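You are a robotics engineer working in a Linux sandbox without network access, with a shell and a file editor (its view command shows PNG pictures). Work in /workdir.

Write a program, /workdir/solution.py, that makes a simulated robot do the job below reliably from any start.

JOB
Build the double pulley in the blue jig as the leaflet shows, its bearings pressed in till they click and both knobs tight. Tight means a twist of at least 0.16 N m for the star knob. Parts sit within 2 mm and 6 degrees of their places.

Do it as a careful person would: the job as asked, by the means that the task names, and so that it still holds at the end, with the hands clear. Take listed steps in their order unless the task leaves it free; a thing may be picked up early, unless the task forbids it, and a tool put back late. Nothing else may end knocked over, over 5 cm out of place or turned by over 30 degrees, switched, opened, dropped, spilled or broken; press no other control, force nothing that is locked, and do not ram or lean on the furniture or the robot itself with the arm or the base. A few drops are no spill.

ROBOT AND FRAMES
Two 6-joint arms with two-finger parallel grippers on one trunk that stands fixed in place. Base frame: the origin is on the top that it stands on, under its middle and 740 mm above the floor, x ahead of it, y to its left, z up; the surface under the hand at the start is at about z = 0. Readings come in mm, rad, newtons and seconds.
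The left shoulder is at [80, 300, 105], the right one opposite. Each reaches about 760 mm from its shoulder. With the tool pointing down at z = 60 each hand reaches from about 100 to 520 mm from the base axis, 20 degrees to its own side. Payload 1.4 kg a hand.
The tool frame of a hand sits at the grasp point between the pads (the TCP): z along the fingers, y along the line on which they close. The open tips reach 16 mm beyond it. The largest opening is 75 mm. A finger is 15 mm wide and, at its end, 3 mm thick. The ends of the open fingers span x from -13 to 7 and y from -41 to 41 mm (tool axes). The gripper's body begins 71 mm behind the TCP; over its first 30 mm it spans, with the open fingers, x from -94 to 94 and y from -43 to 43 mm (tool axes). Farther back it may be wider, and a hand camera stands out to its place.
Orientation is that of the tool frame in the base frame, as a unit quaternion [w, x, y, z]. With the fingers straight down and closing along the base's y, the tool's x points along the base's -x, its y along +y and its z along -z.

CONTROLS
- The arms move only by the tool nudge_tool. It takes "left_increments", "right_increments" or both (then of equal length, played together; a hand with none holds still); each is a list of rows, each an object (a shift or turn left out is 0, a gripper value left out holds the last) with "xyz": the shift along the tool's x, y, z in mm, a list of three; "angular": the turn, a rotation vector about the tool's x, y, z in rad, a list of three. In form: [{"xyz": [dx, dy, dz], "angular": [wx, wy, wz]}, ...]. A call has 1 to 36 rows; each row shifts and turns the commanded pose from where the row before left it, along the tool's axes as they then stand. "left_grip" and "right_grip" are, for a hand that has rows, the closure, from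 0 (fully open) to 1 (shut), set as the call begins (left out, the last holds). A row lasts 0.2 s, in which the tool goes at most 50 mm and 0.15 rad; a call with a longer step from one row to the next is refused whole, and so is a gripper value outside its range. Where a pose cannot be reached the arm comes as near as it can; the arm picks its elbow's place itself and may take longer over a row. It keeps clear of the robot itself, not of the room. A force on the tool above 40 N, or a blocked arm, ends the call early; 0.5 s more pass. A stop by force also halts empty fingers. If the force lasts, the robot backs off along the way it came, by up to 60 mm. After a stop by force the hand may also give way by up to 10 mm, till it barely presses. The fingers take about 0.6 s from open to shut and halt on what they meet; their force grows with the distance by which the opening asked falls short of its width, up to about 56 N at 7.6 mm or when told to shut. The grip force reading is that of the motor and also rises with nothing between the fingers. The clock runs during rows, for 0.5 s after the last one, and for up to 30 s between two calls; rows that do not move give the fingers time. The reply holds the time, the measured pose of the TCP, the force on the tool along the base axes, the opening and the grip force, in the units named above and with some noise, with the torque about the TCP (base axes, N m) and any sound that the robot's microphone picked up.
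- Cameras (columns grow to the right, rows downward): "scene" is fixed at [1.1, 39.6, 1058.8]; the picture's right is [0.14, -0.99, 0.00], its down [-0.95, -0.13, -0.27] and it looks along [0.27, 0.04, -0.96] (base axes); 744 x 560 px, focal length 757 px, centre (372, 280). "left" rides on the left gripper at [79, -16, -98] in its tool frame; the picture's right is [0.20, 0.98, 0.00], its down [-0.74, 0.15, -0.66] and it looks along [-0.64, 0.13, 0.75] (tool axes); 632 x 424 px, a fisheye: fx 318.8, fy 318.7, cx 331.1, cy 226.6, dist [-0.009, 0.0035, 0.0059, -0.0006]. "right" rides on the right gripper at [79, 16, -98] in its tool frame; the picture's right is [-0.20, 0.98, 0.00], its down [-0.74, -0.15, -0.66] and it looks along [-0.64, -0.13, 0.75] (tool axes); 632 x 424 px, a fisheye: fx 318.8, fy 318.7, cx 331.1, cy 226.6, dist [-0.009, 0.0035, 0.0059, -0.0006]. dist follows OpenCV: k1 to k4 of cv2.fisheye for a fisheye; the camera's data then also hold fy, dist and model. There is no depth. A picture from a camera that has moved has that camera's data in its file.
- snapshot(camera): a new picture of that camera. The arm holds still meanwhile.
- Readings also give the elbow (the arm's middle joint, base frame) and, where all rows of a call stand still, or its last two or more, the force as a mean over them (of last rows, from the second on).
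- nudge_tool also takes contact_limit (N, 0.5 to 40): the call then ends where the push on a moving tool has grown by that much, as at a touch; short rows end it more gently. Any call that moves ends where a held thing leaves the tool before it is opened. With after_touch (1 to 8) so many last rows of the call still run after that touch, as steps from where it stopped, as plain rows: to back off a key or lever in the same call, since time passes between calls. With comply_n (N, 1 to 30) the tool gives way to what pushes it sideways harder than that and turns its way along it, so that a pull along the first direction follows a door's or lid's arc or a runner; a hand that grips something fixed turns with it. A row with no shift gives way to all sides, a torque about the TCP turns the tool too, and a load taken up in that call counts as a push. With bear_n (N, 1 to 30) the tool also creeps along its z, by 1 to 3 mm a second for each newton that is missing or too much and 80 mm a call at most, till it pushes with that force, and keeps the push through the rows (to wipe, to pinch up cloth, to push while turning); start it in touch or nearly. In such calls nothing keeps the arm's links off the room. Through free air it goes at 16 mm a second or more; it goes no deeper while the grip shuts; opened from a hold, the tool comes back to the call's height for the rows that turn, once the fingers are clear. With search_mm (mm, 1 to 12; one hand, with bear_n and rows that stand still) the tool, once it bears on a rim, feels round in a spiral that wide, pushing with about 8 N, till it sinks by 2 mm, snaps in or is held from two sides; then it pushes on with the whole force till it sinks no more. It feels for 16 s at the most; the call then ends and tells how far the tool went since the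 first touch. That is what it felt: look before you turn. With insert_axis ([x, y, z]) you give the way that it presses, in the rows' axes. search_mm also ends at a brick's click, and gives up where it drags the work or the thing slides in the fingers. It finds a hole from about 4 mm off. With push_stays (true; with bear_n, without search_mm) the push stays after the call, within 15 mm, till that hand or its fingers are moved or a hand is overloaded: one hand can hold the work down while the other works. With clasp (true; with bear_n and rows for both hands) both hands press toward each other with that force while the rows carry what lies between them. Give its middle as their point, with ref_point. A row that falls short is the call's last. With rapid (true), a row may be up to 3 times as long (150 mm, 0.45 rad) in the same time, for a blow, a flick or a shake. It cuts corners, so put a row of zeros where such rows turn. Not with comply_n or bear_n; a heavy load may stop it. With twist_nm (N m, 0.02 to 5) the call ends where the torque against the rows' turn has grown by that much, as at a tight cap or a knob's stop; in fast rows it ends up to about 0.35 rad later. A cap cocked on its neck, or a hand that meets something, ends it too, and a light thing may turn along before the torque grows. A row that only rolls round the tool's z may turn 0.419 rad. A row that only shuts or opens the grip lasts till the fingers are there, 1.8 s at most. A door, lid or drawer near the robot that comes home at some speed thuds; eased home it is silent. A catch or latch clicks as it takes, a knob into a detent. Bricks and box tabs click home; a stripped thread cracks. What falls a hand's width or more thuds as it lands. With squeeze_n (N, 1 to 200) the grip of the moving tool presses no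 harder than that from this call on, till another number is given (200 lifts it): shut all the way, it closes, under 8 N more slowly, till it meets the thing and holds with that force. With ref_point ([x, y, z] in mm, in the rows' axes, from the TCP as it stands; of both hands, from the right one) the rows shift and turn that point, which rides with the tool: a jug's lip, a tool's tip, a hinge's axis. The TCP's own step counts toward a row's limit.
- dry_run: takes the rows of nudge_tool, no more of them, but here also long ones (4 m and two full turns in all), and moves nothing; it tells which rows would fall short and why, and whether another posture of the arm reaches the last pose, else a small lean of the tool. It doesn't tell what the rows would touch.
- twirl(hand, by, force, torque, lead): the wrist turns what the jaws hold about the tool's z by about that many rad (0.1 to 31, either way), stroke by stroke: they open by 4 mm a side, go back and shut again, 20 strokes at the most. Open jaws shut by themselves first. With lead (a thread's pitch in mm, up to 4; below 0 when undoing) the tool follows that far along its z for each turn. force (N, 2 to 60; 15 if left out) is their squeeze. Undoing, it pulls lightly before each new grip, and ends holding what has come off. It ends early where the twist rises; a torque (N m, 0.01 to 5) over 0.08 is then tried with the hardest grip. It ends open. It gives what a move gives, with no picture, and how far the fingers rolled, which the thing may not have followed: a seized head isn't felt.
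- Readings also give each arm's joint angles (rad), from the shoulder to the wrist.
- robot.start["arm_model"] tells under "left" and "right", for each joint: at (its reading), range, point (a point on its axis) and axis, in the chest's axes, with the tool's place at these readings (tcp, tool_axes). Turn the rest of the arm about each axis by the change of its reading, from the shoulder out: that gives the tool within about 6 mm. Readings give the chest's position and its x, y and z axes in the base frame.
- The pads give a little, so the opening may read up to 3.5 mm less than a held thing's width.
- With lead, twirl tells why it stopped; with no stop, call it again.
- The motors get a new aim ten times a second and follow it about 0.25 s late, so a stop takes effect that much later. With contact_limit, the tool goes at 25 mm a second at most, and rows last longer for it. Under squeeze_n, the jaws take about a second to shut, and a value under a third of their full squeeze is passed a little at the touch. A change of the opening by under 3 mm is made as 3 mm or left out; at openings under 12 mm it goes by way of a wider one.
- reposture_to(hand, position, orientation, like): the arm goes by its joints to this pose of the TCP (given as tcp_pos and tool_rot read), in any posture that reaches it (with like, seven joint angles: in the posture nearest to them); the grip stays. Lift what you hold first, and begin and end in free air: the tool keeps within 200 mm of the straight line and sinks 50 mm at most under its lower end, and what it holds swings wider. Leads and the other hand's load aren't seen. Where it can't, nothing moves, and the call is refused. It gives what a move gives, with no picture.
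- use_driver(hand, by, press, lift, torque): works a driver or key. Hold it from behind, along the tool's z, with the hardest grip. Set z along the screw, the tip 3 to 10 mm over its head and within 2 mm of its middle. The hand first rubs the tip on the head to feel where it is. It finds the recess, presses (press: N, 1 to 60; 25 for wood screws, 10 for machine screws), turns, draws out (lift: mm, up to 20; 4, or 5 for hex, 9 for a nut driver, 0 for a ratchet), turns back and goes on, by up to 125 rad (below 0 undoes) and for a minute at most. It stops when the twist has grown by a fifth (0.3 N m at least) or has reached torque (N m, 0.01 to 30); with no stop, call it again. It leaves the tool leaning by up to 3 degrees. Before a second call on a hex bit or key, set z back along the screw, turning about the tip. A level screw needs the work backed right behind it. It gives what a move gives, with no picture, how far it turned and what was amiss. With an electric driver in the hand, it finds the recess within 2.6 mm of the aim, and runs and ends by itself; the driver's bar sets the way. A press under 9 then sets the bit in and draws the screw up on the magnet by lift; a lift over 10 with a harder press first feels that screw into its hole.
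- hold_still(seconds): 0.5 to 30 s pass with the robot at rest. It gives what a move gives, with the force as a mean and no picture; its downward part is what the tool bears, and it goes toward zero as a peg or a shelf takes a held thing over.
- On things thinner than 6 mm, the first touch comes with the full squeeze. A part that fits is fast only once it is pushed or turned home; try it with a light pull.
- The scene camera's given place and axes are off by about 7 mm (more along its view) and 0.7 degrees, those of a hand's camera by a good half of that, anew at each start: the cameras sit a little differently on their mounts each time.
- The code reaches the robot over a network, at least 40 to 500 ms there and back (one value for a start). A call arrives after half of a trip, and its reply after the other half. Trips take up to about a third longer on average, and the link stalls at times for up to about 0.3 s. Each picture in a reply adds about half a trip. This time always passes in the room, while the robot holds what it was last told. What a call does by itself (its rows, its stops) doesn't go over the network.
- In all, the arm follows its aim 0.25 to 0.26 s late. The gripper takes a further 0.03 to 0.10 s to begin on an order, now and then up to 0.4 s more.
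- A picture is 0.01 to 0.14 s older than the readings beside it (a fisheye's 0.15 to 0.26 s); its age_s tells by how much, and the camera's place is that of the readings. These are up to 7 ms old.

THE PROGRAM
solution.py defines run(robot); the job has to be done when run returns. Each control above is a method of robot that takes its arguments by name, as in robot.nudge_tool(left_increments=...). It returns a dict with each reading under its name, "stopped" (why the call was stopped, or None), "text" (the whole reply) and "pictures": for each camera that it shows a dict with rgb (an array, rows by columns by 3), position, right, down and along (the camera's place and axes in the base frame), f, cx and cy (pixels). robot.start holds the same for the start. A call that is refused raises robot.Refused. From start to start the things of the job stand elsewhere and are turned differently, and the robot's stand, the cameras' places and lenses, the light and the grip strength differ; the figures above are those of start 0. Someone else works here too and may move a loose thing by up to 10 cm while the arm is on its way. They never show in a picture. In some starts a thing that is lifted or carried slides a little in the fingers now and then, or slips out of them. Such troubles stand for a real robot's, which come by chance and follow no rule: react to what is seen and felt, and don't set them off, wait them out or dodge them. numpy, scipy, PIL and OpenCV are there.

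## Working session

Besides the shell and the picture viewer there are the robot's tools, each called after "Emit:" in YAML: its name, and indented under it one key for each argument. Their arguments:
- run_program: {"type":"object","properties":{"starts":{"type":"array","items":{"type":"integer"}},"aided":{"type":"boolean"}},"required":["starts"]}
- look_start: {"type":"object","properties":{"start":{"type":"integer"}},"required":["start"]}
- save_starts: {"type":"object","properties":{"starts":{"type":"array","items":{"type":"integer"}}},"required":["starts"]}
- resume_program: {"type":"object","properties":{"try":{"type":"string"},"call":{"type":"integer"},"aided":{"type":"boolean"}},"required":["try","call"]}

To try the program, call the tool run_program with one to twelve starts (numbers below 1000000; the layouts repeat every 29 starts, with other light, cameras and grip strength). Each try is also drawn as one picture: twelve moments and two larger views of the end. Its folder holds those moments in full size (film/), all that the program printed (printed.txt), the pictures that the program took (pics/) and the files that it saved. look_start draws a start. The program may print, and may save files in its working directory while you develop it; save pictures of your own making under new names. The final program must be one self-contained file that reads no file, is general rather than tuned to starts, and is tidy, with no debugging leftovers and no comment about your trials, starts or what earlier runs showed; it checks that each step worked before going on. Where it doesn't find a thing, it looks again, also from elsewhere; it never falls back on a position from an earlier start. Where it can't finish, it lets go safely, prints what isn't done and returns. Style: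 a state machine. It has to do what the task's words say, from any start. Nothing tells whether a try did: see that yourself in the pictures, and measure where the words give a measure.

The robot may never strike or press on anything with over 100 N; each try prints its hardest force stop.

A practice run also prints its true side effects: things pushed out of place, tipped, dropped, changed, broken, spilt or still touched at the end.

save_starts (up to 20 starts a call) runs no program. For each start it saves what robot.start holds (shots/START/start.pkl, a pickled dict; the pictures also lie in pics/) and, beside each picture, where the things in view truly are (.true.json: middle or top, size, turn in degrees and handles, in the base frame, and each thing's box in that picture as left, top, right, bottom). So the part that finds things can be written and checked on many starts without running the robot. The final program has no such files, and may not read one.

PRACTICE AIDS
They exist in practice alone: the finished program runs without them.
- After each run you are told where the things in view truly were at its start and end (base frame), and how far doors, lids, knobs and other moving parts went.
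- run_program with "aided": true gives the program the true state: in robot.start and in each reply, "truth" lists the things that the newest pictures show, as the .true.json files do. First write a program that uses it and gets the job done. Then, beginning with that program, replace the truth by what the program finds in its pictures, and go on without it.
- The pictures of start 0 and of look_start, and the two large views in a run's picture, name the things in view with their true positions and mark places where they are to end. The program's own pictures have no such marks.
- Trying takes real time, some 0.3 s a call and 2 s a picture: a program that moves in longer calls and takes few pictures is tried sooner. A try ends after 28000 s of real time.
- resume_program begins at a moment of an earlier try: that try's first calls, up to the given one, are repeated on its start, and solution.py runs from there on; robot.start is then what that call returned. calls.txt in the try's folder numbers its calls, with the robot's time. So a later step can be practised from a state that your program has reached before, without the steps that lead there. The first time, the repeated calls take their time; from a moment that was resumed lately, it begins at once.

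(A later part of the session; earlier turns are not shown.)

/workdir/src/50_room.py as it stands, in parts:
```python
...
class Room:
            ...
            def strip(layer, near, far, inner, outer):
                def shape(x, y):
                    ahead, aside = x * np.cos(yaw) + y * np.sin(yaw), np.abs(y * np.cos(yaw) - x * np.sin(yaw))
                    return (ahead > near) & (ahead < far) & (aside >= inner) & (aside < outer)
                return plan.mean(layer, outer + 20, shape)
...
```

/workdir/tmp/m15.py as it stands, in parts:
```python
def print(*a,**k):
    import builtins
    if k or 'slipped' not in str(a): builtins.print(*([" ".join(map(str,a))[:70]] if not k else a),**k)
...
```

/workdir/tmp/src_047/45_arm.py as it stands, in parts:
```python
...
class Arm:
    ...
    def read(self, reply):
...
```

```bash
cd /workdir && cat tmp/m15.py; cat tmp/m11.py; cat tmp/n.sh; ls runs/057_start349 | head -50; W=170 tmp/n.sh 057_start349 1361 1420 'drag\|way out\|DO\|SETBACK' | head -40
```

```text
def print(*a,**k):
    import builtins
    if k or 'slipped' not in str(a): builtins.print(*([" ".join(map(str,a))[:70]] if not k else a),**k)
_fly=Workplace.fly
COUNT=[];WANT={2:3,11:5};JOB=[]
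def fly(self,arm,target,opening=None):
    _fly(self,arm,target,opening)
    if arm.load is None: return
    n=len(self.room.built);seed=int(abs(self.room.jig[0,3])*10)
    if arm.load.kind in KINDS and COUNT.count(n)<WANT.get(n,0) and self.room.in_jig(target[:3,3],20):
        kind=arm.load.kind;COUNT.append(n)
        rng=np.random.default_rng(seed+len(COUNT))
        for _ in range(30):
            G=shifted(arm.hand,np.r_[rng.normal(0,35,2),0])@small_pose(np.r_[0,0,0,rng.uniform(-1,1,3)*[.05,.1,.5]])
            if arm.room(G)>.05 and body_gap(arm.side,arm.model.joints(G),75)>20 and apply(G,self.points(arm))[:,2].min()>70 and self.crowding(arm,G,self.room.heights(),75)<.5: arm.glide([[arm.model.joints(G)]]);break
        note('INJECT',n,kind.name,apply(arm.hand,TIP_POINT))
        job=JOB[0];job.attempts=job.looks=job.drags=0;job.MOST_SETBACKS=job.setbacks+7;self.failed_grips=[]
        arm.set_jaws(75);arm.set_jaws(0);arm.send([],None,True,1)
Workplace.fly=fly
_seated=Job.seated
def seated(self):
    s=_seated(self)
    if len(self.filled)<12: return s
    print('reached 12 after',len(COUNT),'drops')
Job.seated=seated
def run(robot):
    global REC
    watchdog(3000);robot=REC=Recorder(robot,int(RESUME[1]) if RESUME else 0)
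    try:
        job=restore(f'/workdir/runs/{RESUME[0]}/ck_{RESUME[1]}.pkl') if RESUME else Job(robot)
        JOB.append(job)
        job.MOST_SETBACKS=job.setbacks+7;job.MOST_ATTEMPTS=20;job.attempts=0
        job.run(job.choose if RESUME else None)
    except BaseException: print(_tb.format_exc()[-300:],flush=True)
    robot.save()
def run(robot):
    global REC
    watchdog(3000);robot=REC=Recorder(robot,int(RESUME[1]) if RESUME else 0)
    try:
        job=restore(f'/workdir/runs/{RESUME[0]}/ck_{RESUME[1]}.pkl')
        job.__dict__.setdefault('drags',0);[(a.__dict__.setdefault('barred',np.zeros((0,6))),a.model.__dict__.setdefault('base_yaw',0.)) for a in job.hands.arms]
        if not hasattr(job,'filled'):
            key=lambda s:(s.kind.name,s.axles,s.level)
            old={key(s) for ss in job.steps for s in ss}
            job.steps=leaflet_steps();job.filled=[s for ss in job.steps for s in ss if key(s) not in old];job.hidden=False
        job.MOST_SETBACKS=job.setbacks+5;job.MOST_ATTEMPTS=job.attempts+15
        left=[int(RESUME[2])];old_=Job.seated
        def seated(self):
            s=old_(self);left[0]-=1
            return s if left[0] else None
        Job.seated=seated
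        job.run(getattr(job,RESUME[3]) if RESUME[3:] else job.choose)
    except BaseException: print(_tb.format_exc()[-600:],flush=True)
    robot.save()
#!/bin/bash
# n.sh run from to [pattern]
awk -v a=$2 -v b=$3 '{n=substr($1,2)+0; if(n>=a&&n<=b) print}' /workdir/runs/$1/notes.txt | grep -v -E '\] (>>|CHECKPOINT|fly)|nudge_tool stops so far|snapshot stops so far' | grep -E "${4:-.}" | sed -E 's/^\[([0-9]+) [0-9]+s [0-9]+\]/\1/; s/ +/ /g; s/\[ /[/g; s/(\.[0-9])[0-9]/\1/g' | cut -c1-${W:-150}
calls.txt
ck_1024.pkl
ck_1075.pkl
ck_1120.pkl
ck_1148.pkl
ck_1176.pkl
ck_1205.pkl
ck_1223.pkl
ck_1240.pkl
ck_1257.pkl
ck_1274.pkl
ck_129.pkl
ck_1304.pkl
ck_1326.pkl
ck_1329.pkl
ck_1361.pkl
ck_1384.pkl
ck_1386.pkl
ck_1409.pkl
ck_1411.pkl
ck_1435.pkl
ck_1437.pkl
ck_1455.pkl
ck_1458.pkl
ck_1461.pkl
ck_1473.pkl
ck_1483.pkl
ck_1495.pkl
ck_1498.pkl
ck_1501.pkl
ck_1504.pkl
ck_1506.pkl
ck_1509.pkl
ck_1512.pkl
ck_1523.pkl
ck_158.pkl
ck_160.pkl
ck_193.pkl
ck_195.pkl
ck_228.pkl
ck_231.pkl
ck_265.pkl
ck_268.pkl
ck_296.pkl
ck_300.pkl
ck_326.pkl
ck_361.pkl
ck_387.pkl
ck_417.pkl
ck_420.pkl
```

```bash
cd /workdir && W=190 tmp/n.sh 057_start349 1350 1412 'drag|way out|DO|SETBACK|fallen' | head -50; echo; W=190 tmp/n.sh 057_start353 640 720 'drag|way out|DO|SETBACK|fallen' | head -40; cat src/45_arm.py
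```

```text
1350 SETBACK the side plate slipped out of the left hand 
1353 fallen side plate 0.0 [387.0 81.2 5.8] 0.9 0.9 0.8 0.7 <390,88 z0-16 y-85 t11>
1355 fallen side plate 0.0 [386.7 80.7 5.7] 0.9 0.8 0.7 0.4 <390,88 z0-16 y-85 t11>
1357 fallen side plate 0.0 [387.2 82.0 4.8] 0.9 0.8 0.7 0.7 <390,88 z0-16 y-85 t11>
1361 DO side plate left 19.6 False [387.0 81.2 ] 0.0 pitch 0.2
1363 fallen side plate 0.0 [387.3 82.4 5.6] 0.9 1.0 0.8 0.7 <390,88 z0-16 y-85 t11>
1363 way out [49.0 9.7 0. ] 0.4 0.0
1372 drag [0.6 1.6 0.4] 3.4 [-4.1 -0.1 10.3] <390,88 z0-16 y-85 t11>
1373 drag [3.7 3.3 0.2] 3.2 [-3.3 0.8 6. ] <392,90 z0-15 y-87 t11>
1374 drag [6.9 4.8 -0.3] 2.8 [-3.4 0.3 7. ] <393,90 z0-14 y-88 t11>
1375 drag [11.0 6.2 -1.3] 2.4 [-5.5 1.8 5.9] <394,91 z0-14 y-90 t11>
1376 drag [15.9 7.6 -2.3] 2.5 [-4.9 1. 5.8] <395,91 z0-14 y-90 t11>
1377 drag [20. 8.4 -2.9] 2.8 [-4.2 1.4 3.9] <395,91 z0-14 y-90 t11>
1378 drag [24.6 9.9 -3.7] 2.6 [-3.7 1.6 6.3] <395,91 z0-13 y-90 t11>
1379 drag [30.2 11.0 -5.0] 2.2 [-4.8 1.6 6.7] <395,91 z0-13 y-90 t11>
1380 drag [34.5 12.7 -5.8] 2.6 [-3.8 0.2 6.5] <396,92 z0-13 y-90 t11>
1381 drag [40.2 13.7 -7.0] 2.3 [-4.8 2.9 4.2] <396,92 z0-13 y-90 t11>
1384 DO side plate left 0.5 False [427.5 96.2] 0.0 pitch 0.3
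1386 fallen side plate 0.0 [391.9 84.3 5.3] 0.9 1.0 0.8 0.7 <394,90 z0-14 y-90 t11>
1386 DO side plate left 19.6 False [391.9 84.3] 0.0 pitch 0.2
1388 fallen side plate 0.0 [391.0 83.5 5.7] 0.9 0.9 0.8 0.7 <394,90 z0-14 y-90 t11>
1388 way out [49.0 9.7 0. ] 0.4 0.0
1397 drag [1.5 2.1 0.3] 3.5 [-3.5 -0.9 5.2] <394,90 z0-14 y-90 t11>
1398 drag [3.9 3.6 -0.3] 2.8 [-5.4 1.6 7.8] <394,91 z0-14 y-90 t11>
1399 drag [7.4 4.8 -0.7] 3.0 [-1.4 -0.2 5.5] <394,91 z0-14 y-90 t11>
1400 drag [13.1 6.3 -1.9] 2.2 [-3.6 0.5 4.1] <394,91 z0-14 y-90 t11>
1401 drag [16.6 6.9 -2.6] 2.7 [-3.4 1.8 3.8] <395,91 z0-14 y-90 t11>
1402 drag [23.1 7.9 -3.8] 2.3 [-4.8 1.6 2.4] <395,91 z0-14 y-90 t11>
1403 drag [28.0 8.3 -4.8] 2.4 [-2.7 1.2 3.4] <395,91 z0-13 y-90 t11>
1404 drag [32.3 9.5 -5.9 ] 2.4 [-5.2 2.8 4.6] <395,91 z0-13 y-90 t11>
1405 drag [37.6 11. -6.4] 2.9 [-4.1 1. 3.2] <396,91 z0-13 y-90 t11>
1406 drag [43.2 11.9 -9.2 ] 0.7 [-5.2 1.4 1.2] <396,91 z0-13 y-90 t11>
1409 DO side plate left 1.9 False [434.3 95.4] 0.0 pitch 0.2
1411 fallen side plate 0.0 [393. 84.0 5.7] 0.9 0.9 0.8 0.7 <394,91 z0-14 y-90 t11>
1411 DO side plate right 12.6 False [393. 84.0] 0.0 pitch 0.5

641 SETBACK the side plate slipped out of the left hand 
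644 fallen side plate 0.0 [276. 219.3 4.4] 0.9 0.9 0.8 0.7 <257,223 z-1-14 y-83 t171>
646 fallen side plate 0.0 [276.4 219.1 4.1] 0.9 0.9 0.8 0.6 <257,223 z-1-14 y-83 t171>
648 fallen side plate 0.0 [276.8 218.8 4.6] 0.9 1.0 0.9 0.6 <257,223 z-1-14 y-83 t171>
652 DO side plate left 19.4 False [276. 219.3] 0.0 pitch 0.0
654 fallen side plate 0.0 [276.3 219.0 5.7] 0.9 1.0 0.9 0.7 <257,223 z-1-14 y-83 t171>
654 way out [-24.5 -4.8 0. ] 19.4 0.0
663 drag [-1.3 -0.4 -0.7 ] 3.0 [1.5 -1.2 11.1] <257,223 z-1-14 y-83 t171>
664 drag [-2.3 -0.9 -0.6] 3.5 [1.9 -0.3 8.2] <257,223 z-1-14 y-83 t171>
665 drag [-5.1 -0.9 -0.9] 3.2 [2.5 0.4 7.5] <257,223 z-1-14 y-83 t171>
666 drag [-10.6 -1.7 -1.6] 2.8 [2.8 0. 5.6] <257,223 z-1-14 y-83 t171>
667 drag [-16.4 -2.9 -2.5] 2.5 [2.5 -0.6 5.3] <257,223 z0-14 y-83 t170>
687 fallen side plate 0.0 [275.5 220.7 8.3] 0.9 0.9 0.8 0.3 <256,223 z0-14 y-83 t171>
703 fallen side plate 0.0 [275.7 218.5 7.2] 0.9 0.9 0.9 0.6 <256,223 z0-14 y-83 t171>
710 fallen side plate 0.0 [275.0 218.0 2.8 ] 0.9 0.8 0.7 0.4 <256,223 z0-14 y-83 t171>
719 fallen side plate 0.0 [275.4 218.2 5.0] 0.9 1.0 0.9 0.6 <256,223 z0-14 y-83 t171>
# ----------------------------------------------------------------------------
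# An arm: moves to true poses, grips and looks.
# ----------------------------------------------------------------------------

FULL_OPENING = 75.0
TIP_POINT = np.array([0.0, 0.0, TIP])


class Setback(Exception):
    """A step did not work."""


def turn_between(first, second):
    return np.arccos(np.clip(((first[..., :3, :3] * second[..., :3, :3]).sum((-1, -2)) - 1) / 2, -1, 1))


class Arm:
    def __init__(self, robot, side):
        self.robot, self.side = robot, side
        self.joints, self.play, self.clicks = None, np.zeros(2), 0
        self.read(robot.start)
        self.aim = self.tool
        self.model = ArmModel(side, inverse(self.tool) @ Picture(robot.start['pictures'][side]).pose)
        self.load = None
        self.barred = np.zeros((0, 6))

    def read(self, reply):
        w, x, y, z = reply[self.side + '_tool_rot']
        self.tool = pose(reply[self.side + '_tcp_pos'], Rotation.from_quat([x, y, z, w]).as_matrix())
        self.opening = reply[self.side + '_gripper_width']
        self.force = np.array(reply[self.side + '_wrist_force'])
        self.torque = np.array(reply[self.side + '_ft_torque'])
        self.stopped = reply['stopped']
        sounds = [line for line in reply['text'].splitlines() if line.startswith('heard')]
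        self.clicks += any('snap' in sound or 'click' in sound for sound in sounds)
        self.passes(backward(self.side, self.tool))

    def passes(self, joints):
        """Keeps track of the side on which the first and the last joint have taken up their play."""
        if self.joints is not None:
            self.play = np.clip(self.play + (joints - self.joints)[[0, 5]] / 0.0018, -1, 1)
        self.joints = joints

    @property
    def hand(self):
        return self.model.hand(self.joints, self.play)

    def room(self, hands):
        return joint_room(self.model.joints(hands))

    def within_reach(self, hands):
        """These poses, leaning away from the shoulder about the fingertips as far as the joints need it."""
        tips = apply(hands, TIP_POINT[None])[..., 0, :]
        outward = (tips - shoulder(self.side)) * [1, 1, 0]
        axis = np.cross(outward / norm(outward)[..., None], UP)
        result, room = hands.copy(), self.room(hands)
        for lean in np.arange(0.04, 1.0, 0.04):
            if np.all(room > 0.05):
                break
            rot = from_rotvec(lean * axis) @ hands[..., :3, :3]
            leaning = pose(tips - TIP * rot[..., 2], rot)
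            better = (room <= 0.05) & (self.room(leaning) > room)
            result = np.where(better[..., None, None], leaning, result)
            room = self.room(result)
        return result

    def rows(self, start, path):
        """The steps that take the tool from a pose through these joint angles."""
        if not np.isfinite(path).all():
            raise Setback('out of the %s arm\'s reach' % self.side)
        tools = np.concatenate([start[None], forward(self.side, path)])
        return [{'xyz': step[:3, 3].tolist(), 'angular': to_rotvec(step[:3, :3]).tolist()}
                for step in inverse(tools[:-1]) @ tools[1:]]

    def send(self, path, opening=None, onward=False, wait=0, **options):
        """Runs through joint angles after wait still rows, from where the arm is or, if onward, from its last aim."""
        path, start = np.reshape(path, (-1, 6)), self.aim if onward else self.tool
        rows, end = [{}] * wait + self.rows(start, path), forward(self.side, path[-1]) if len(path) else start
        if opening is not None:
            options[self.side + '_grip'] = float(np.clip(1 - opening / FULL_OPENING, 0, 1))
        for first in range(0, len(rows), 36):
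            reply = self.robot.nudge_tool(**{self.side + '_increments': rows[first:first + 36]}, **options)
            if reply['stopped'] or 'would meet' in reply['text']:
                break
        for joints in path[:-1] if len(path) > 3 and not reply['stopped'] else ():
            self.passes(joints)
        self.read(reply)
        self.aim = self.tool if self.stopped or 'would meet' in reply['text'] else end
        if self.load is not None and opening is None and not self.holds():
            raise Setback('the %s slipped out of the %s hand' % (self.load.kind.name, self.side))
        if 'would meet the other arm' in reply['text']:
            raise Setback('the other arm is in the %s arm\'s way' % self.side)
        if 'would meet' in reply['text']:
            self.bar(self.joints)

    def bar(self, joints):
        """Notes a posture that the robot's own body does not allow."""
        self.barred = np.vstack([self.barred, joints])
        raise Setback('the robot\'s own body is in the %s arm\'s way' % self.side)

    def tightness(self, joints, opening):
        """For joint angles: 0 if the hand keeps well clear of the robot's body and of barred postures, over 6 if not at all."""
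        gap = self.model.gap(joints, opening)
        unlike = np.nan_to_num(np.abs((joints[..., None, :] - self.barred) * [1.5, 1, 1, 1, 1, 0.5]).max(-1))
        return 7 * ramp(-gap, -3, 6) + 1.8 * ramp(-gap, -24, -3) + 2 * ramp(-unlike, -0.5, -0.1).sum(-1)

    def holds(self):
        return self.load is not None and self.opening > 0.6 * self.load.kind.width

    def paced(self, waypoints):
        """The joint angles, row by row, on a way through waypoints that starts and ends gently."""
        corners = np.vstack([self.joints, waypoints])
        if not np.isfinite(corners).all():
            raise Setback('out of the %s arm\'s reach' % self.side)
        dense = np.vstack([np.linspace(a, b, 20, endpoint=False) for a, b in zip(corners, corners[1:])] + [corners[-1]])
        tools = forward(self.side, dense)
        effort = np.max([norm(np.diff(tools[:, :3, 3], axis=0)) / 36, turn_between(tools[:-1], tools[1:]) / 0.115,
                         np.abs(np.diff(dense, axis=0)).max(1) / 0.14], 0)
        spent = np.concatenate([[0], np.cumsum(effort + 1e-6)])
        shares = np.cumsum([0.5] + [1.0] * int(spent[-1]) + [0.5, 0.2])
        return np.stack([np.interp(shares / shares[-1] * spent[-1], spent, column) for column in dense.T], 1)

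    def allowed(self, path):
        """Whether a path keeps off the robot's own body; where it comes near, the robot is asked."""
        if not self.tightness(path, FULL_OPENING).any():
            return True
        rows = self.rows(self.tool, path[np.linspace(0, len(path) - 1, min(len(path), 36)).round().astype(int)])
        return 'would meet' not in self.robot.dry_run(**{self.side + '_increments': rows})['text']

    def glide(self, ways, opening=None):
        """Goes through free air by the first of these ways, each a list of joint angles, that is allowed."""
        path = next(filter(self.allowed, map(self.paced, ways)), None)
        if path is None:
            self.bar(ways[0][-1])
        self.send(path, opening)
        if not self.stopped and norm(self.tool[:3, 3] - self.aim[:3, 3]) > 14:
            note('glide off', self.tool[:3, 3] - self.aim[:3, 3])
            self.send(np.linspace(self.joints, path[-1], 4)[1:])
        if self.stopped:
            raise Setback('the %s arm was stopped on its way' % self.side)

    def line(self, target, step, start=None):
        """Joint angles along the straight line to a true pose, at most step apart."""
        start = self.hand if start is None else start
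        turn, shift = to_rotvec(start[:3, :3].T @ target[:3, :3]), target[:3, 3] - start[:3, 3]
        count = int(np.ceil(max(norm(shift) / step, norm(turn) / 0.11, 0.5)))
        shares = np.arange(1, count + 1)[:, None] / count
        hands = pose(start[:3, 3] + shares * shift, start[:3, :3] @ from_rotvec(shares * turn))
        moves = (self.model.joints(target, self.play) - self.joints)[[0, 5]]
        path = self.model.joints(hands, np.where(np.abs(moves) > 0.0006, np.sign(moves), self.play))
        if joint_room(path).min() < min(-0.02, joint_room(self.joints) - 0.05):
            raise Setback('out of the %s arm\'s reach' % self.side)
        return path

    def miss(self, target):
        """Where the fingertips are, from where a pose has them."""
        return apply(self.hand, TIP_POINT) - apply(target, TIP_POINT)

    def move(self, target, aside=2.0, high=3.0, step=10.0, tries=4, opening=None):
        """Goes straight through free air to a true pose, and corrects till it is that near."""
        for _ in range(tries):
            miss = self.miss(target)
            if opening is None and norm(miss[:2]) + 8 * turn_between(self.hand, target) < aside and abs(miss[2]) < high:
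                break
            self.send(self.line(target, step), opening)
            opening = None
            if self.stopped:
                raise Setback('the %s arm was stopped on its way' % self.side)

    @property
    def aimed(self):
        return self.model.hand(backward(self.side, self.aim), self.play)

    def push(self, target, step=4.0, **options):
        """Shifts the aim straight to a true pose; what is in the way bears the soft joints' force."""
        self.send(self.line(target, step, self.aimed), onward=True, **options)

    def sink(self, target, stride=3.2):
        """Lowers the hand to a pose in strides and stops where something bears it; True if it does."""
        height = self.aimed[2, 3] - target[2, 3]
        for height in np.linspace(height, 0, max(int(np.ceil(height / stride)), 1) + 1)[1:]:
            before = self.hand[2, 3]
            self.push(shifted(target, height * UP), stride / 2)
            if self.stopped or (self.lag() > 2.4 and before - self.hand[2, 3] < 0.5 * stride):
                return True
        return False

    def lag(self):
        return self.hand[2, 3] - self.aimed[2, 3]

    def ease(self, lift=0.0):
        """Takes the push off what the hand bears on."""
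        self.push(shifted(self.aimed, (self.lag() + lift) * UP))

    def set_jaws(self, opening):
        self.send([], opening, True, 1)

    def look(self):
        picture = Picture(self.robot.snapshot(camera=self.side)['pictures'][self.side])
        picture.joints, picture.play, picture.opening = self.joints, self.play, self.opening
        return self.place_picture(picture)

    def place_picture(self, picture):
        """Sets a picture's pose and hidden part by what is known of the arm by now."""
        picture.pose = self.model.hand(picture.joints, picture.play) @ self.model.mount
        picture.hidden[:] = 0
        hide_fingers(picture, self.model.mount, picture.opening)
        return picture

    def find_fingers(self, pictures):
        """Finds the camera's true seat on the hand from pictures of the open fingers."""
        for picture in pictures:
            picture.hidden[:] = 0
        fits = [fit_fingers(picture, self.model.mount, picture.opening) for picture in pictures]
        shifts = [fit.x for fit in fits if fit.share > max(0.45, 0.8 * max(other.share for other in fits))]
        if not shifts:
            raise Setback('the %s fingers do not show' % self.side)
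        self.model.mount = pose(-np.median(shifts, 0)) @ self.model.mount

    def tucked(self, swing, roll=0.0, radius=230.0):
        """A high pose near the shoulder; swing and roll count outward from straight ahead."""
        swing, roll = SIDES[self.side] * np.asarray(swing), SIDES[self.side] * np.asarray(roll)
        place = np.stack([radius * np.cos(swing), radius * np.sin(swing), 55 + 0 * swing], -1) + shoulder(self.side)
        return pose(place, tool_rot(swing + roll))
```

```bash
cd /workdir && cat > tmp/slips.py <<'E'
import glob,re,os
n=0
for f in sorted(glob.glob('runs/*/notes.txt')):
    t=open(f,errors='ignore').read()
    if 'INJECT' in t or '>> survey' not in t: continue
    L=t.splitlines()
    if not any('DO ' in l for l in L): continue
    n+=1
    jig=[l for l in L if 'leaflet' in l and ' jig ' in l]
    j=re.findall(r'jig \[\s*([-\d.]+)\s+([-\d.]+)',jig[0])[0] if jig else None
    st=''
    for i,l in enumerate(L):
        if '>>' in l and 'recover' not in l: st=l.split('>>')[1].strip()
        if 'SETBACK' in l and 'slipped' in l:
            d=[x for x in L[i:i+5] if 'DROP' in x]
            m=re.findall(r'\[\s*([-\d.]+)\s+([-\d.]+)\s+([-\d.]+)\s*\]',d[0].split('DROP')[1]) if d else None
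            rel=[round(float(m[0][0])-float(j[0])),round(float(m[0][1])-float(j[1])),round(float(m[0][2]))] if m and j else None
            print(f.split('/')[1],st,l.split('SETBACK the')[1].split('slipped')[0],rel)
print(n)
E
python3 tmp/slips.py | tail -70
```

```text
019_start44 start_thread  star knob  [-165, 99, 90]
019_start44 relay  star knob  [77, -322, 91]
019_start51 relay  flanged bush  [107, -25, 15]
019_start51 put_on  ball bearing  None
021_start70 put_on  side plate  [37, 67, 88]
027_start102 start_thread  star knob  [-169, 100, 86]
028_start124 relay  axle bolt  [-127, 94, 52]
028_start124 put_on  axle bolt  [-1, 64, 110]
028_start124 tip_upright  axle bolt  [-160, 147, 107]
028_start124 put_on  side plate  [27, 62, 101]
028_start132 put_on  side plate  [83, 339, 82]
028_start132 put_on  side plate  [81, 339, 81]
028_start174 put_on  side plate  [7, 18, 92]
038_start307 put_on  side plate  [4, -1, 90]
038_start310 put_on  flanged bush  [122, -15, 74]
038_start310 put_on  ball bearing  [-65, -150, 155]
056_start343 put_on  flanged bush  [203, 214, 87]
056_start345 put_on  side plate  [-62, 363, 82]
70
```

```bash
cd /workdir && cp -r src tmp/src_056 && cat dev/sub.py; cat dev/sol.py; cat src/27_plan.py; W=170 tmp/n.sh 057_start351 915 960 | head -40; ls runs/057_start351/pics | tail -60 | head -5; ls runs/057_start351 | grep ck_ | tr '\n' ' '
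```

```text
def sub(f,*pairs):
    s=open('/workdir/src/'+f).read()
    for a,b in pairs:
        assert s.count(a)==1,(f,a,s.count(a))
        s=s.replace(a,b)
    open('/workdir/src/'+f,'w').write(s)
exec(open('/workdir/dev/off.py').read());exec(open('/workdir/dev/rec.py').read())
def note(*a): print(*a)
def placed(run,ns,ck=None):
    """pictures of a run, placed by the arm models of a checkpoint"""
    import os
    cks=sorted(int(f[3:-4]) for f in os.listdir(f'/workdir/runs/{run}') if f.startswith('ck_'))
    job=restore(f'/workdir/runs/{run}/ck_{ck or max([c for c in cks if c<=min(ns)] or cks[:1])}.pkl');out=[]
    for e in load(run):
        for a in job.hands.arms:
            if a.side+'_tcp_pos' in e['reply']: a.read(e['reply'])
        if e['n'] in ns and e['name']=='snapshot' and 'scene' not in e['reply']['pictures']:
            a=[a for a in job.hands.arms if a.side in e['reply']['pictures']][0]
            p=Picture(getpic(e));p.joints,p.play,p.opening,p.n,p.arm,p.hand=a.joints,a.play,a.opening,e['n'],a,a.hand;out.append(a.place_picture(p))
    return job,out
class Plan:
    """A picture as a map of the table: what materials it shows over each cell, at any height."""

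    def __init__(self, picture, low, high, cell):
        self.picture, self.cell = picture, cell
        self.cells = self.grid(low, high, cell)
        self.colours, self.view = Colours(picture.rgb(0.8)), picture.open_view()
        self.materials, self.levels = {}, {}

    @staticmethod
    def grid(low, high, cell):
        return np.stack(np.meshgrid(*[np.arange(a, b, cell) for a, b in zip(low, high)], indexing='ij'), -1)

    def level(self, height):
        if height not in self.levels:
            points = np.dstack([self.cells, np.full(self.cells.shape[:2], height)])
            pixels = self.picture.project(points).astype(np.float32)
            self.levels[height] = pixels, cv2.remap(self.view, pixels, None, cv2.INTER_LINEAR)
        return self.levels[height]

    def layer(self, material, height, unseen):
        """How much each cell shows the material; cells out of view get the value unseen."""
        if material not in self.materials:
            self.materials[material] = self.colours[material].astype(np.float32)
        pixels, seen = self.level(height)
        return cv2.remap(self.materials[material], pixels, None, cv2.INTER_LINEAR) * seen + unseen * (1 - seen)

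    def mean(self, layer, reach, shape):
        """For each cell, the layer's mean over the offsets (x, y) at which shape holds."""
        steps = np.arange(-np.ceil(reach / self.cell), np.ceil(reach / self.cell) + 1) * self.cell
        kernel = shape(*np.meshgrid(steps, steps, indexing='ij')).astype(np.float32)
        return cv2.filter2D(layer, -1, kernel / kernel.sum(), borderType=cv2.BORDER_REPLICATE)

    def ring(self, material, height, inner, outer, unseen=0.3):
        return self.mean(self.layer(material, height, unseen), outer,
                         lambda x, y: (np.hypot(x, y) >= inner) & (np.hypot(x, y) <= outer))

    def slabs(self, material, height, half, margin, yaws):
        """For each yaw and cell, how well a box of the material, with none of it around, fits there."""
        layer, scores = self.layer(material, height, 0.35), []
        for yaw in yaws:
            def beyond(x, y):
                return np.maximum(np.abs(x * np.cos(yaw) + y * np.sin(yaw)) - half[0],
                                  np.abs(y * np.cos(yaw) - x * np.sin(yaw)) - half[1])
            reach = norm(half) + 1.5 * margin
            inside = self.mean(layer, reach, lambda x, y: beyond(x, y) < 0)
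            around = self.mean(layer, reach, lambda x, y: (beyond(x, y) > 2) & (beyond(x, y) < margin))
            scores.append(inside * (1 - around))
        return np.array(scores)

    def peaks(self, score, least, apart, most=4):
        """The best cells of a score: its value, the place and the index."""
        score, found = score.copy(), []
        while len(found) < most and score.max() > least:
            index = np.unravel_index(score.argmax(), score.shape)
            found.append((float(score[index]), self.cells[index], index))
            score[norm(self.cells - self.cells[index]) < apart] = 0
        return found


915 in hand 0.9 0.8 [0.6 0.1 -0.1] [0.6 -0.5 0.1] | 0.8 [0.7 0.1 -0.2 ] [0.6 -0.5 0.1] 55.1 <242,-58 z0-3 y-86 t0>
918 INJECT 11 side plate [316.0 -107.2 88.9]
921 SETBACK the side plate slipped out of the right hand 
921 DROP side plate [315.7 -108.7 89.8] <328,-75 z16-19 y-91 t180> <325,-95 z61-65 y-100 t0>
924 jig [9 24 24 7] 64 [-0.2 0.5 -0.2 ] [0.3 0.1 0.0]
924 SEATED? side plate 0.1 [-0.5 -0.0 -0.7 ] <325,-95 z61-65 y-100 t0>
926 jig [14 15 8 7] 44 [-0.1 1.3 -1.0] [0.1 0.2 -0.0]
926 SEATED? side plate 0.0 [-0.2 -0.0 1.4] <325,-95 z61-65 y-100 t0>
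928 jig [24 24 5 4] 57 [0.4 0.7 -0.4] [-0.1 0.1 0.0]
928 SEATED? side plate 0.0 [-0.1 0.0 7.2 ] <325,-95 z61-65 y-100 t0>
930 jig [0 16 1 5] 22 [0.4 -0.3 -0.9] [-0.0 0.0 -0.1 ]
930 SEATED? spacer on the right 0.0 [0. -0. 0.] <328,-115 z38-47 y45 t0>
932 jig [11 24 24 3] 62 [-0.1 1. -0.1] [0.1 0.1 0.1]
932 SEATED? spacer on the right 0.0 [0. 0. 0.] <328,-115 z38-47 y45 t0>
934 jig [11 24 24 3] 62 [-0.1 0.7 -0.3 ] [0.1 0.1 -0.0]
934 SEATED? spacer on the right 0.0 [0. 0. -0.] <328,-115 z38-47 y45 t0>
936 jig [22 16 0 5] 43 [-0.0 0.6 -0.5] [0.0 0.1 -0.1 ]
936 SEATED? spacer on the left 0.0 [0. -0. -0.] <329,-35 z39-47 y122 t0>
938 jig [24 24 5 5] 58 [1.0 0.1 -0.4] [-0.0 0.0 0.0]
938 SEATED? spacer on the left 0.0 [0. -0. 0.] <329,-35 z39-47 y122 t0>
940 jig [24 17 0 7] 48 [0.5 -0.0 -0.4] [-0.0 0.0 -0.1 ]
940 SEATED? spacer on the left 0.0 [0. -0. 0.] <329,-35 z39-47 y122 t0>
942 jig [0 16 0 4] 20 [0.3 -0. -0.5] [-0.0 0.0 -0.0]
942 SEATED? ball bearing on the right 0.0 [0. -0. -0.] <328,-115 z28-39 y5 t0>
942 fallen spacer 1.5 [288.2 -65.4 -0.0] 1.0 0.7 0.6 0.3 <329,-35 z39-47 y122 t0>
942 fallen spacer 1.5 [299.6 -49. -0.0] 1.0 0.7 0.6 0.4 <329,-35 z39-47 y122 t0>
942 fallen spacer 1.5 [346.1 -27.6 -0.0] 1.0 0.6 0.6 0.5 <329,-35 z39-47 y122 t0>
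944 jig [15 24 24 2] 65 [0.4 0.8 -0.2] [0.1 0.1 -0.0]
944 SEATED? ball bearing on the right 0.0 [0. 0. -0.] <328,-115 z28-39 y5 t0>
946 jig [6 24 24 4] 58 [0.5 0.4 -0.3] [0.2 0.0 0.1]
946 SEATED? ball bearing on the right 0.0 [-0.0 -0.2 -0.6 ] <328,-115 z28-39 y5 t0>
948 jig [24 16 0 3] 43 [0.0 0.6 -0.5] [-0.0 0.1 -0.0]
948 SEATED? ball bearing on the left 0.0 [0. -0. -0.] <329,-35 z28-39 y-18 t0>
950 jig [24 3 0 16] 43 [0.3 0.6 0.7] [0.0 0.1 -0.0]
950 SEATED? ball bearing on the left 0.0 [0.0 -0.0 -2.1] <329,-35 z28-39 y-18 t0>
950 fallen spacer 1.5 [342.2 -119.8 -0.0] 1.0 0.7 0.5 0.4 <328,-115 z38-47 y45 t0>
950 fallen spacer 1.5 [351.0 -99.1 -0.1 ] 1.0 0.7 0.5 0.4 <328,-115 z38-47 y45 t0>
952 jig [24 3 0 16] 43 [0.0 1.1 0.7] [0.0 0.1 0.0]
952 SEATED? ball bearing on the left 0.0 [0.0 -0. -1.7] <329,-35 z28-39 y-18 t0>
952 fallen spacer 1.5 [351.5 -95.0 0.0] 1.0 0.7 0.5 0.4 <328,-115 z38-47 y45 t0>
855_scene.json
855_scene.png
857_right.json
857_right.png
860_left.json
ck_1001.pkl ck_120.pkl ck_123.pkl ck_146.pkl ck_148.pkl ck_171.pkl ck_208.pkl ck_248.pkl ck_251.pkl ck_254.pkl ck_257.pkl ck_279.pkl ck_281.pkl ck_283.pkl ck_311.pkl ck_339.pkl ck_366.pkl ck_369.pkl ck_395.pkl ck_406.pkl ck_439.pkl ck_45.pkl ck_474.pkl ck_505.pkl ck_541.pkl ck_575.pkl ck_610.pkl ck_657.pkl ck_701.pkl ck_71.pkl ck_730.pkl ck_776.pkl ck_800.pkl ck_803.pkl ck_820.pkl ck_822.pkl ck_841.pkl ck_872.pkl ck_874.pkl ck_876.pkl ck_899.pkl ck_901.pkl ck_97.pkl ck_986.pkl ck_989.pkl ck_992.pkl ck_995.pkl ck_998.pkl 
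```

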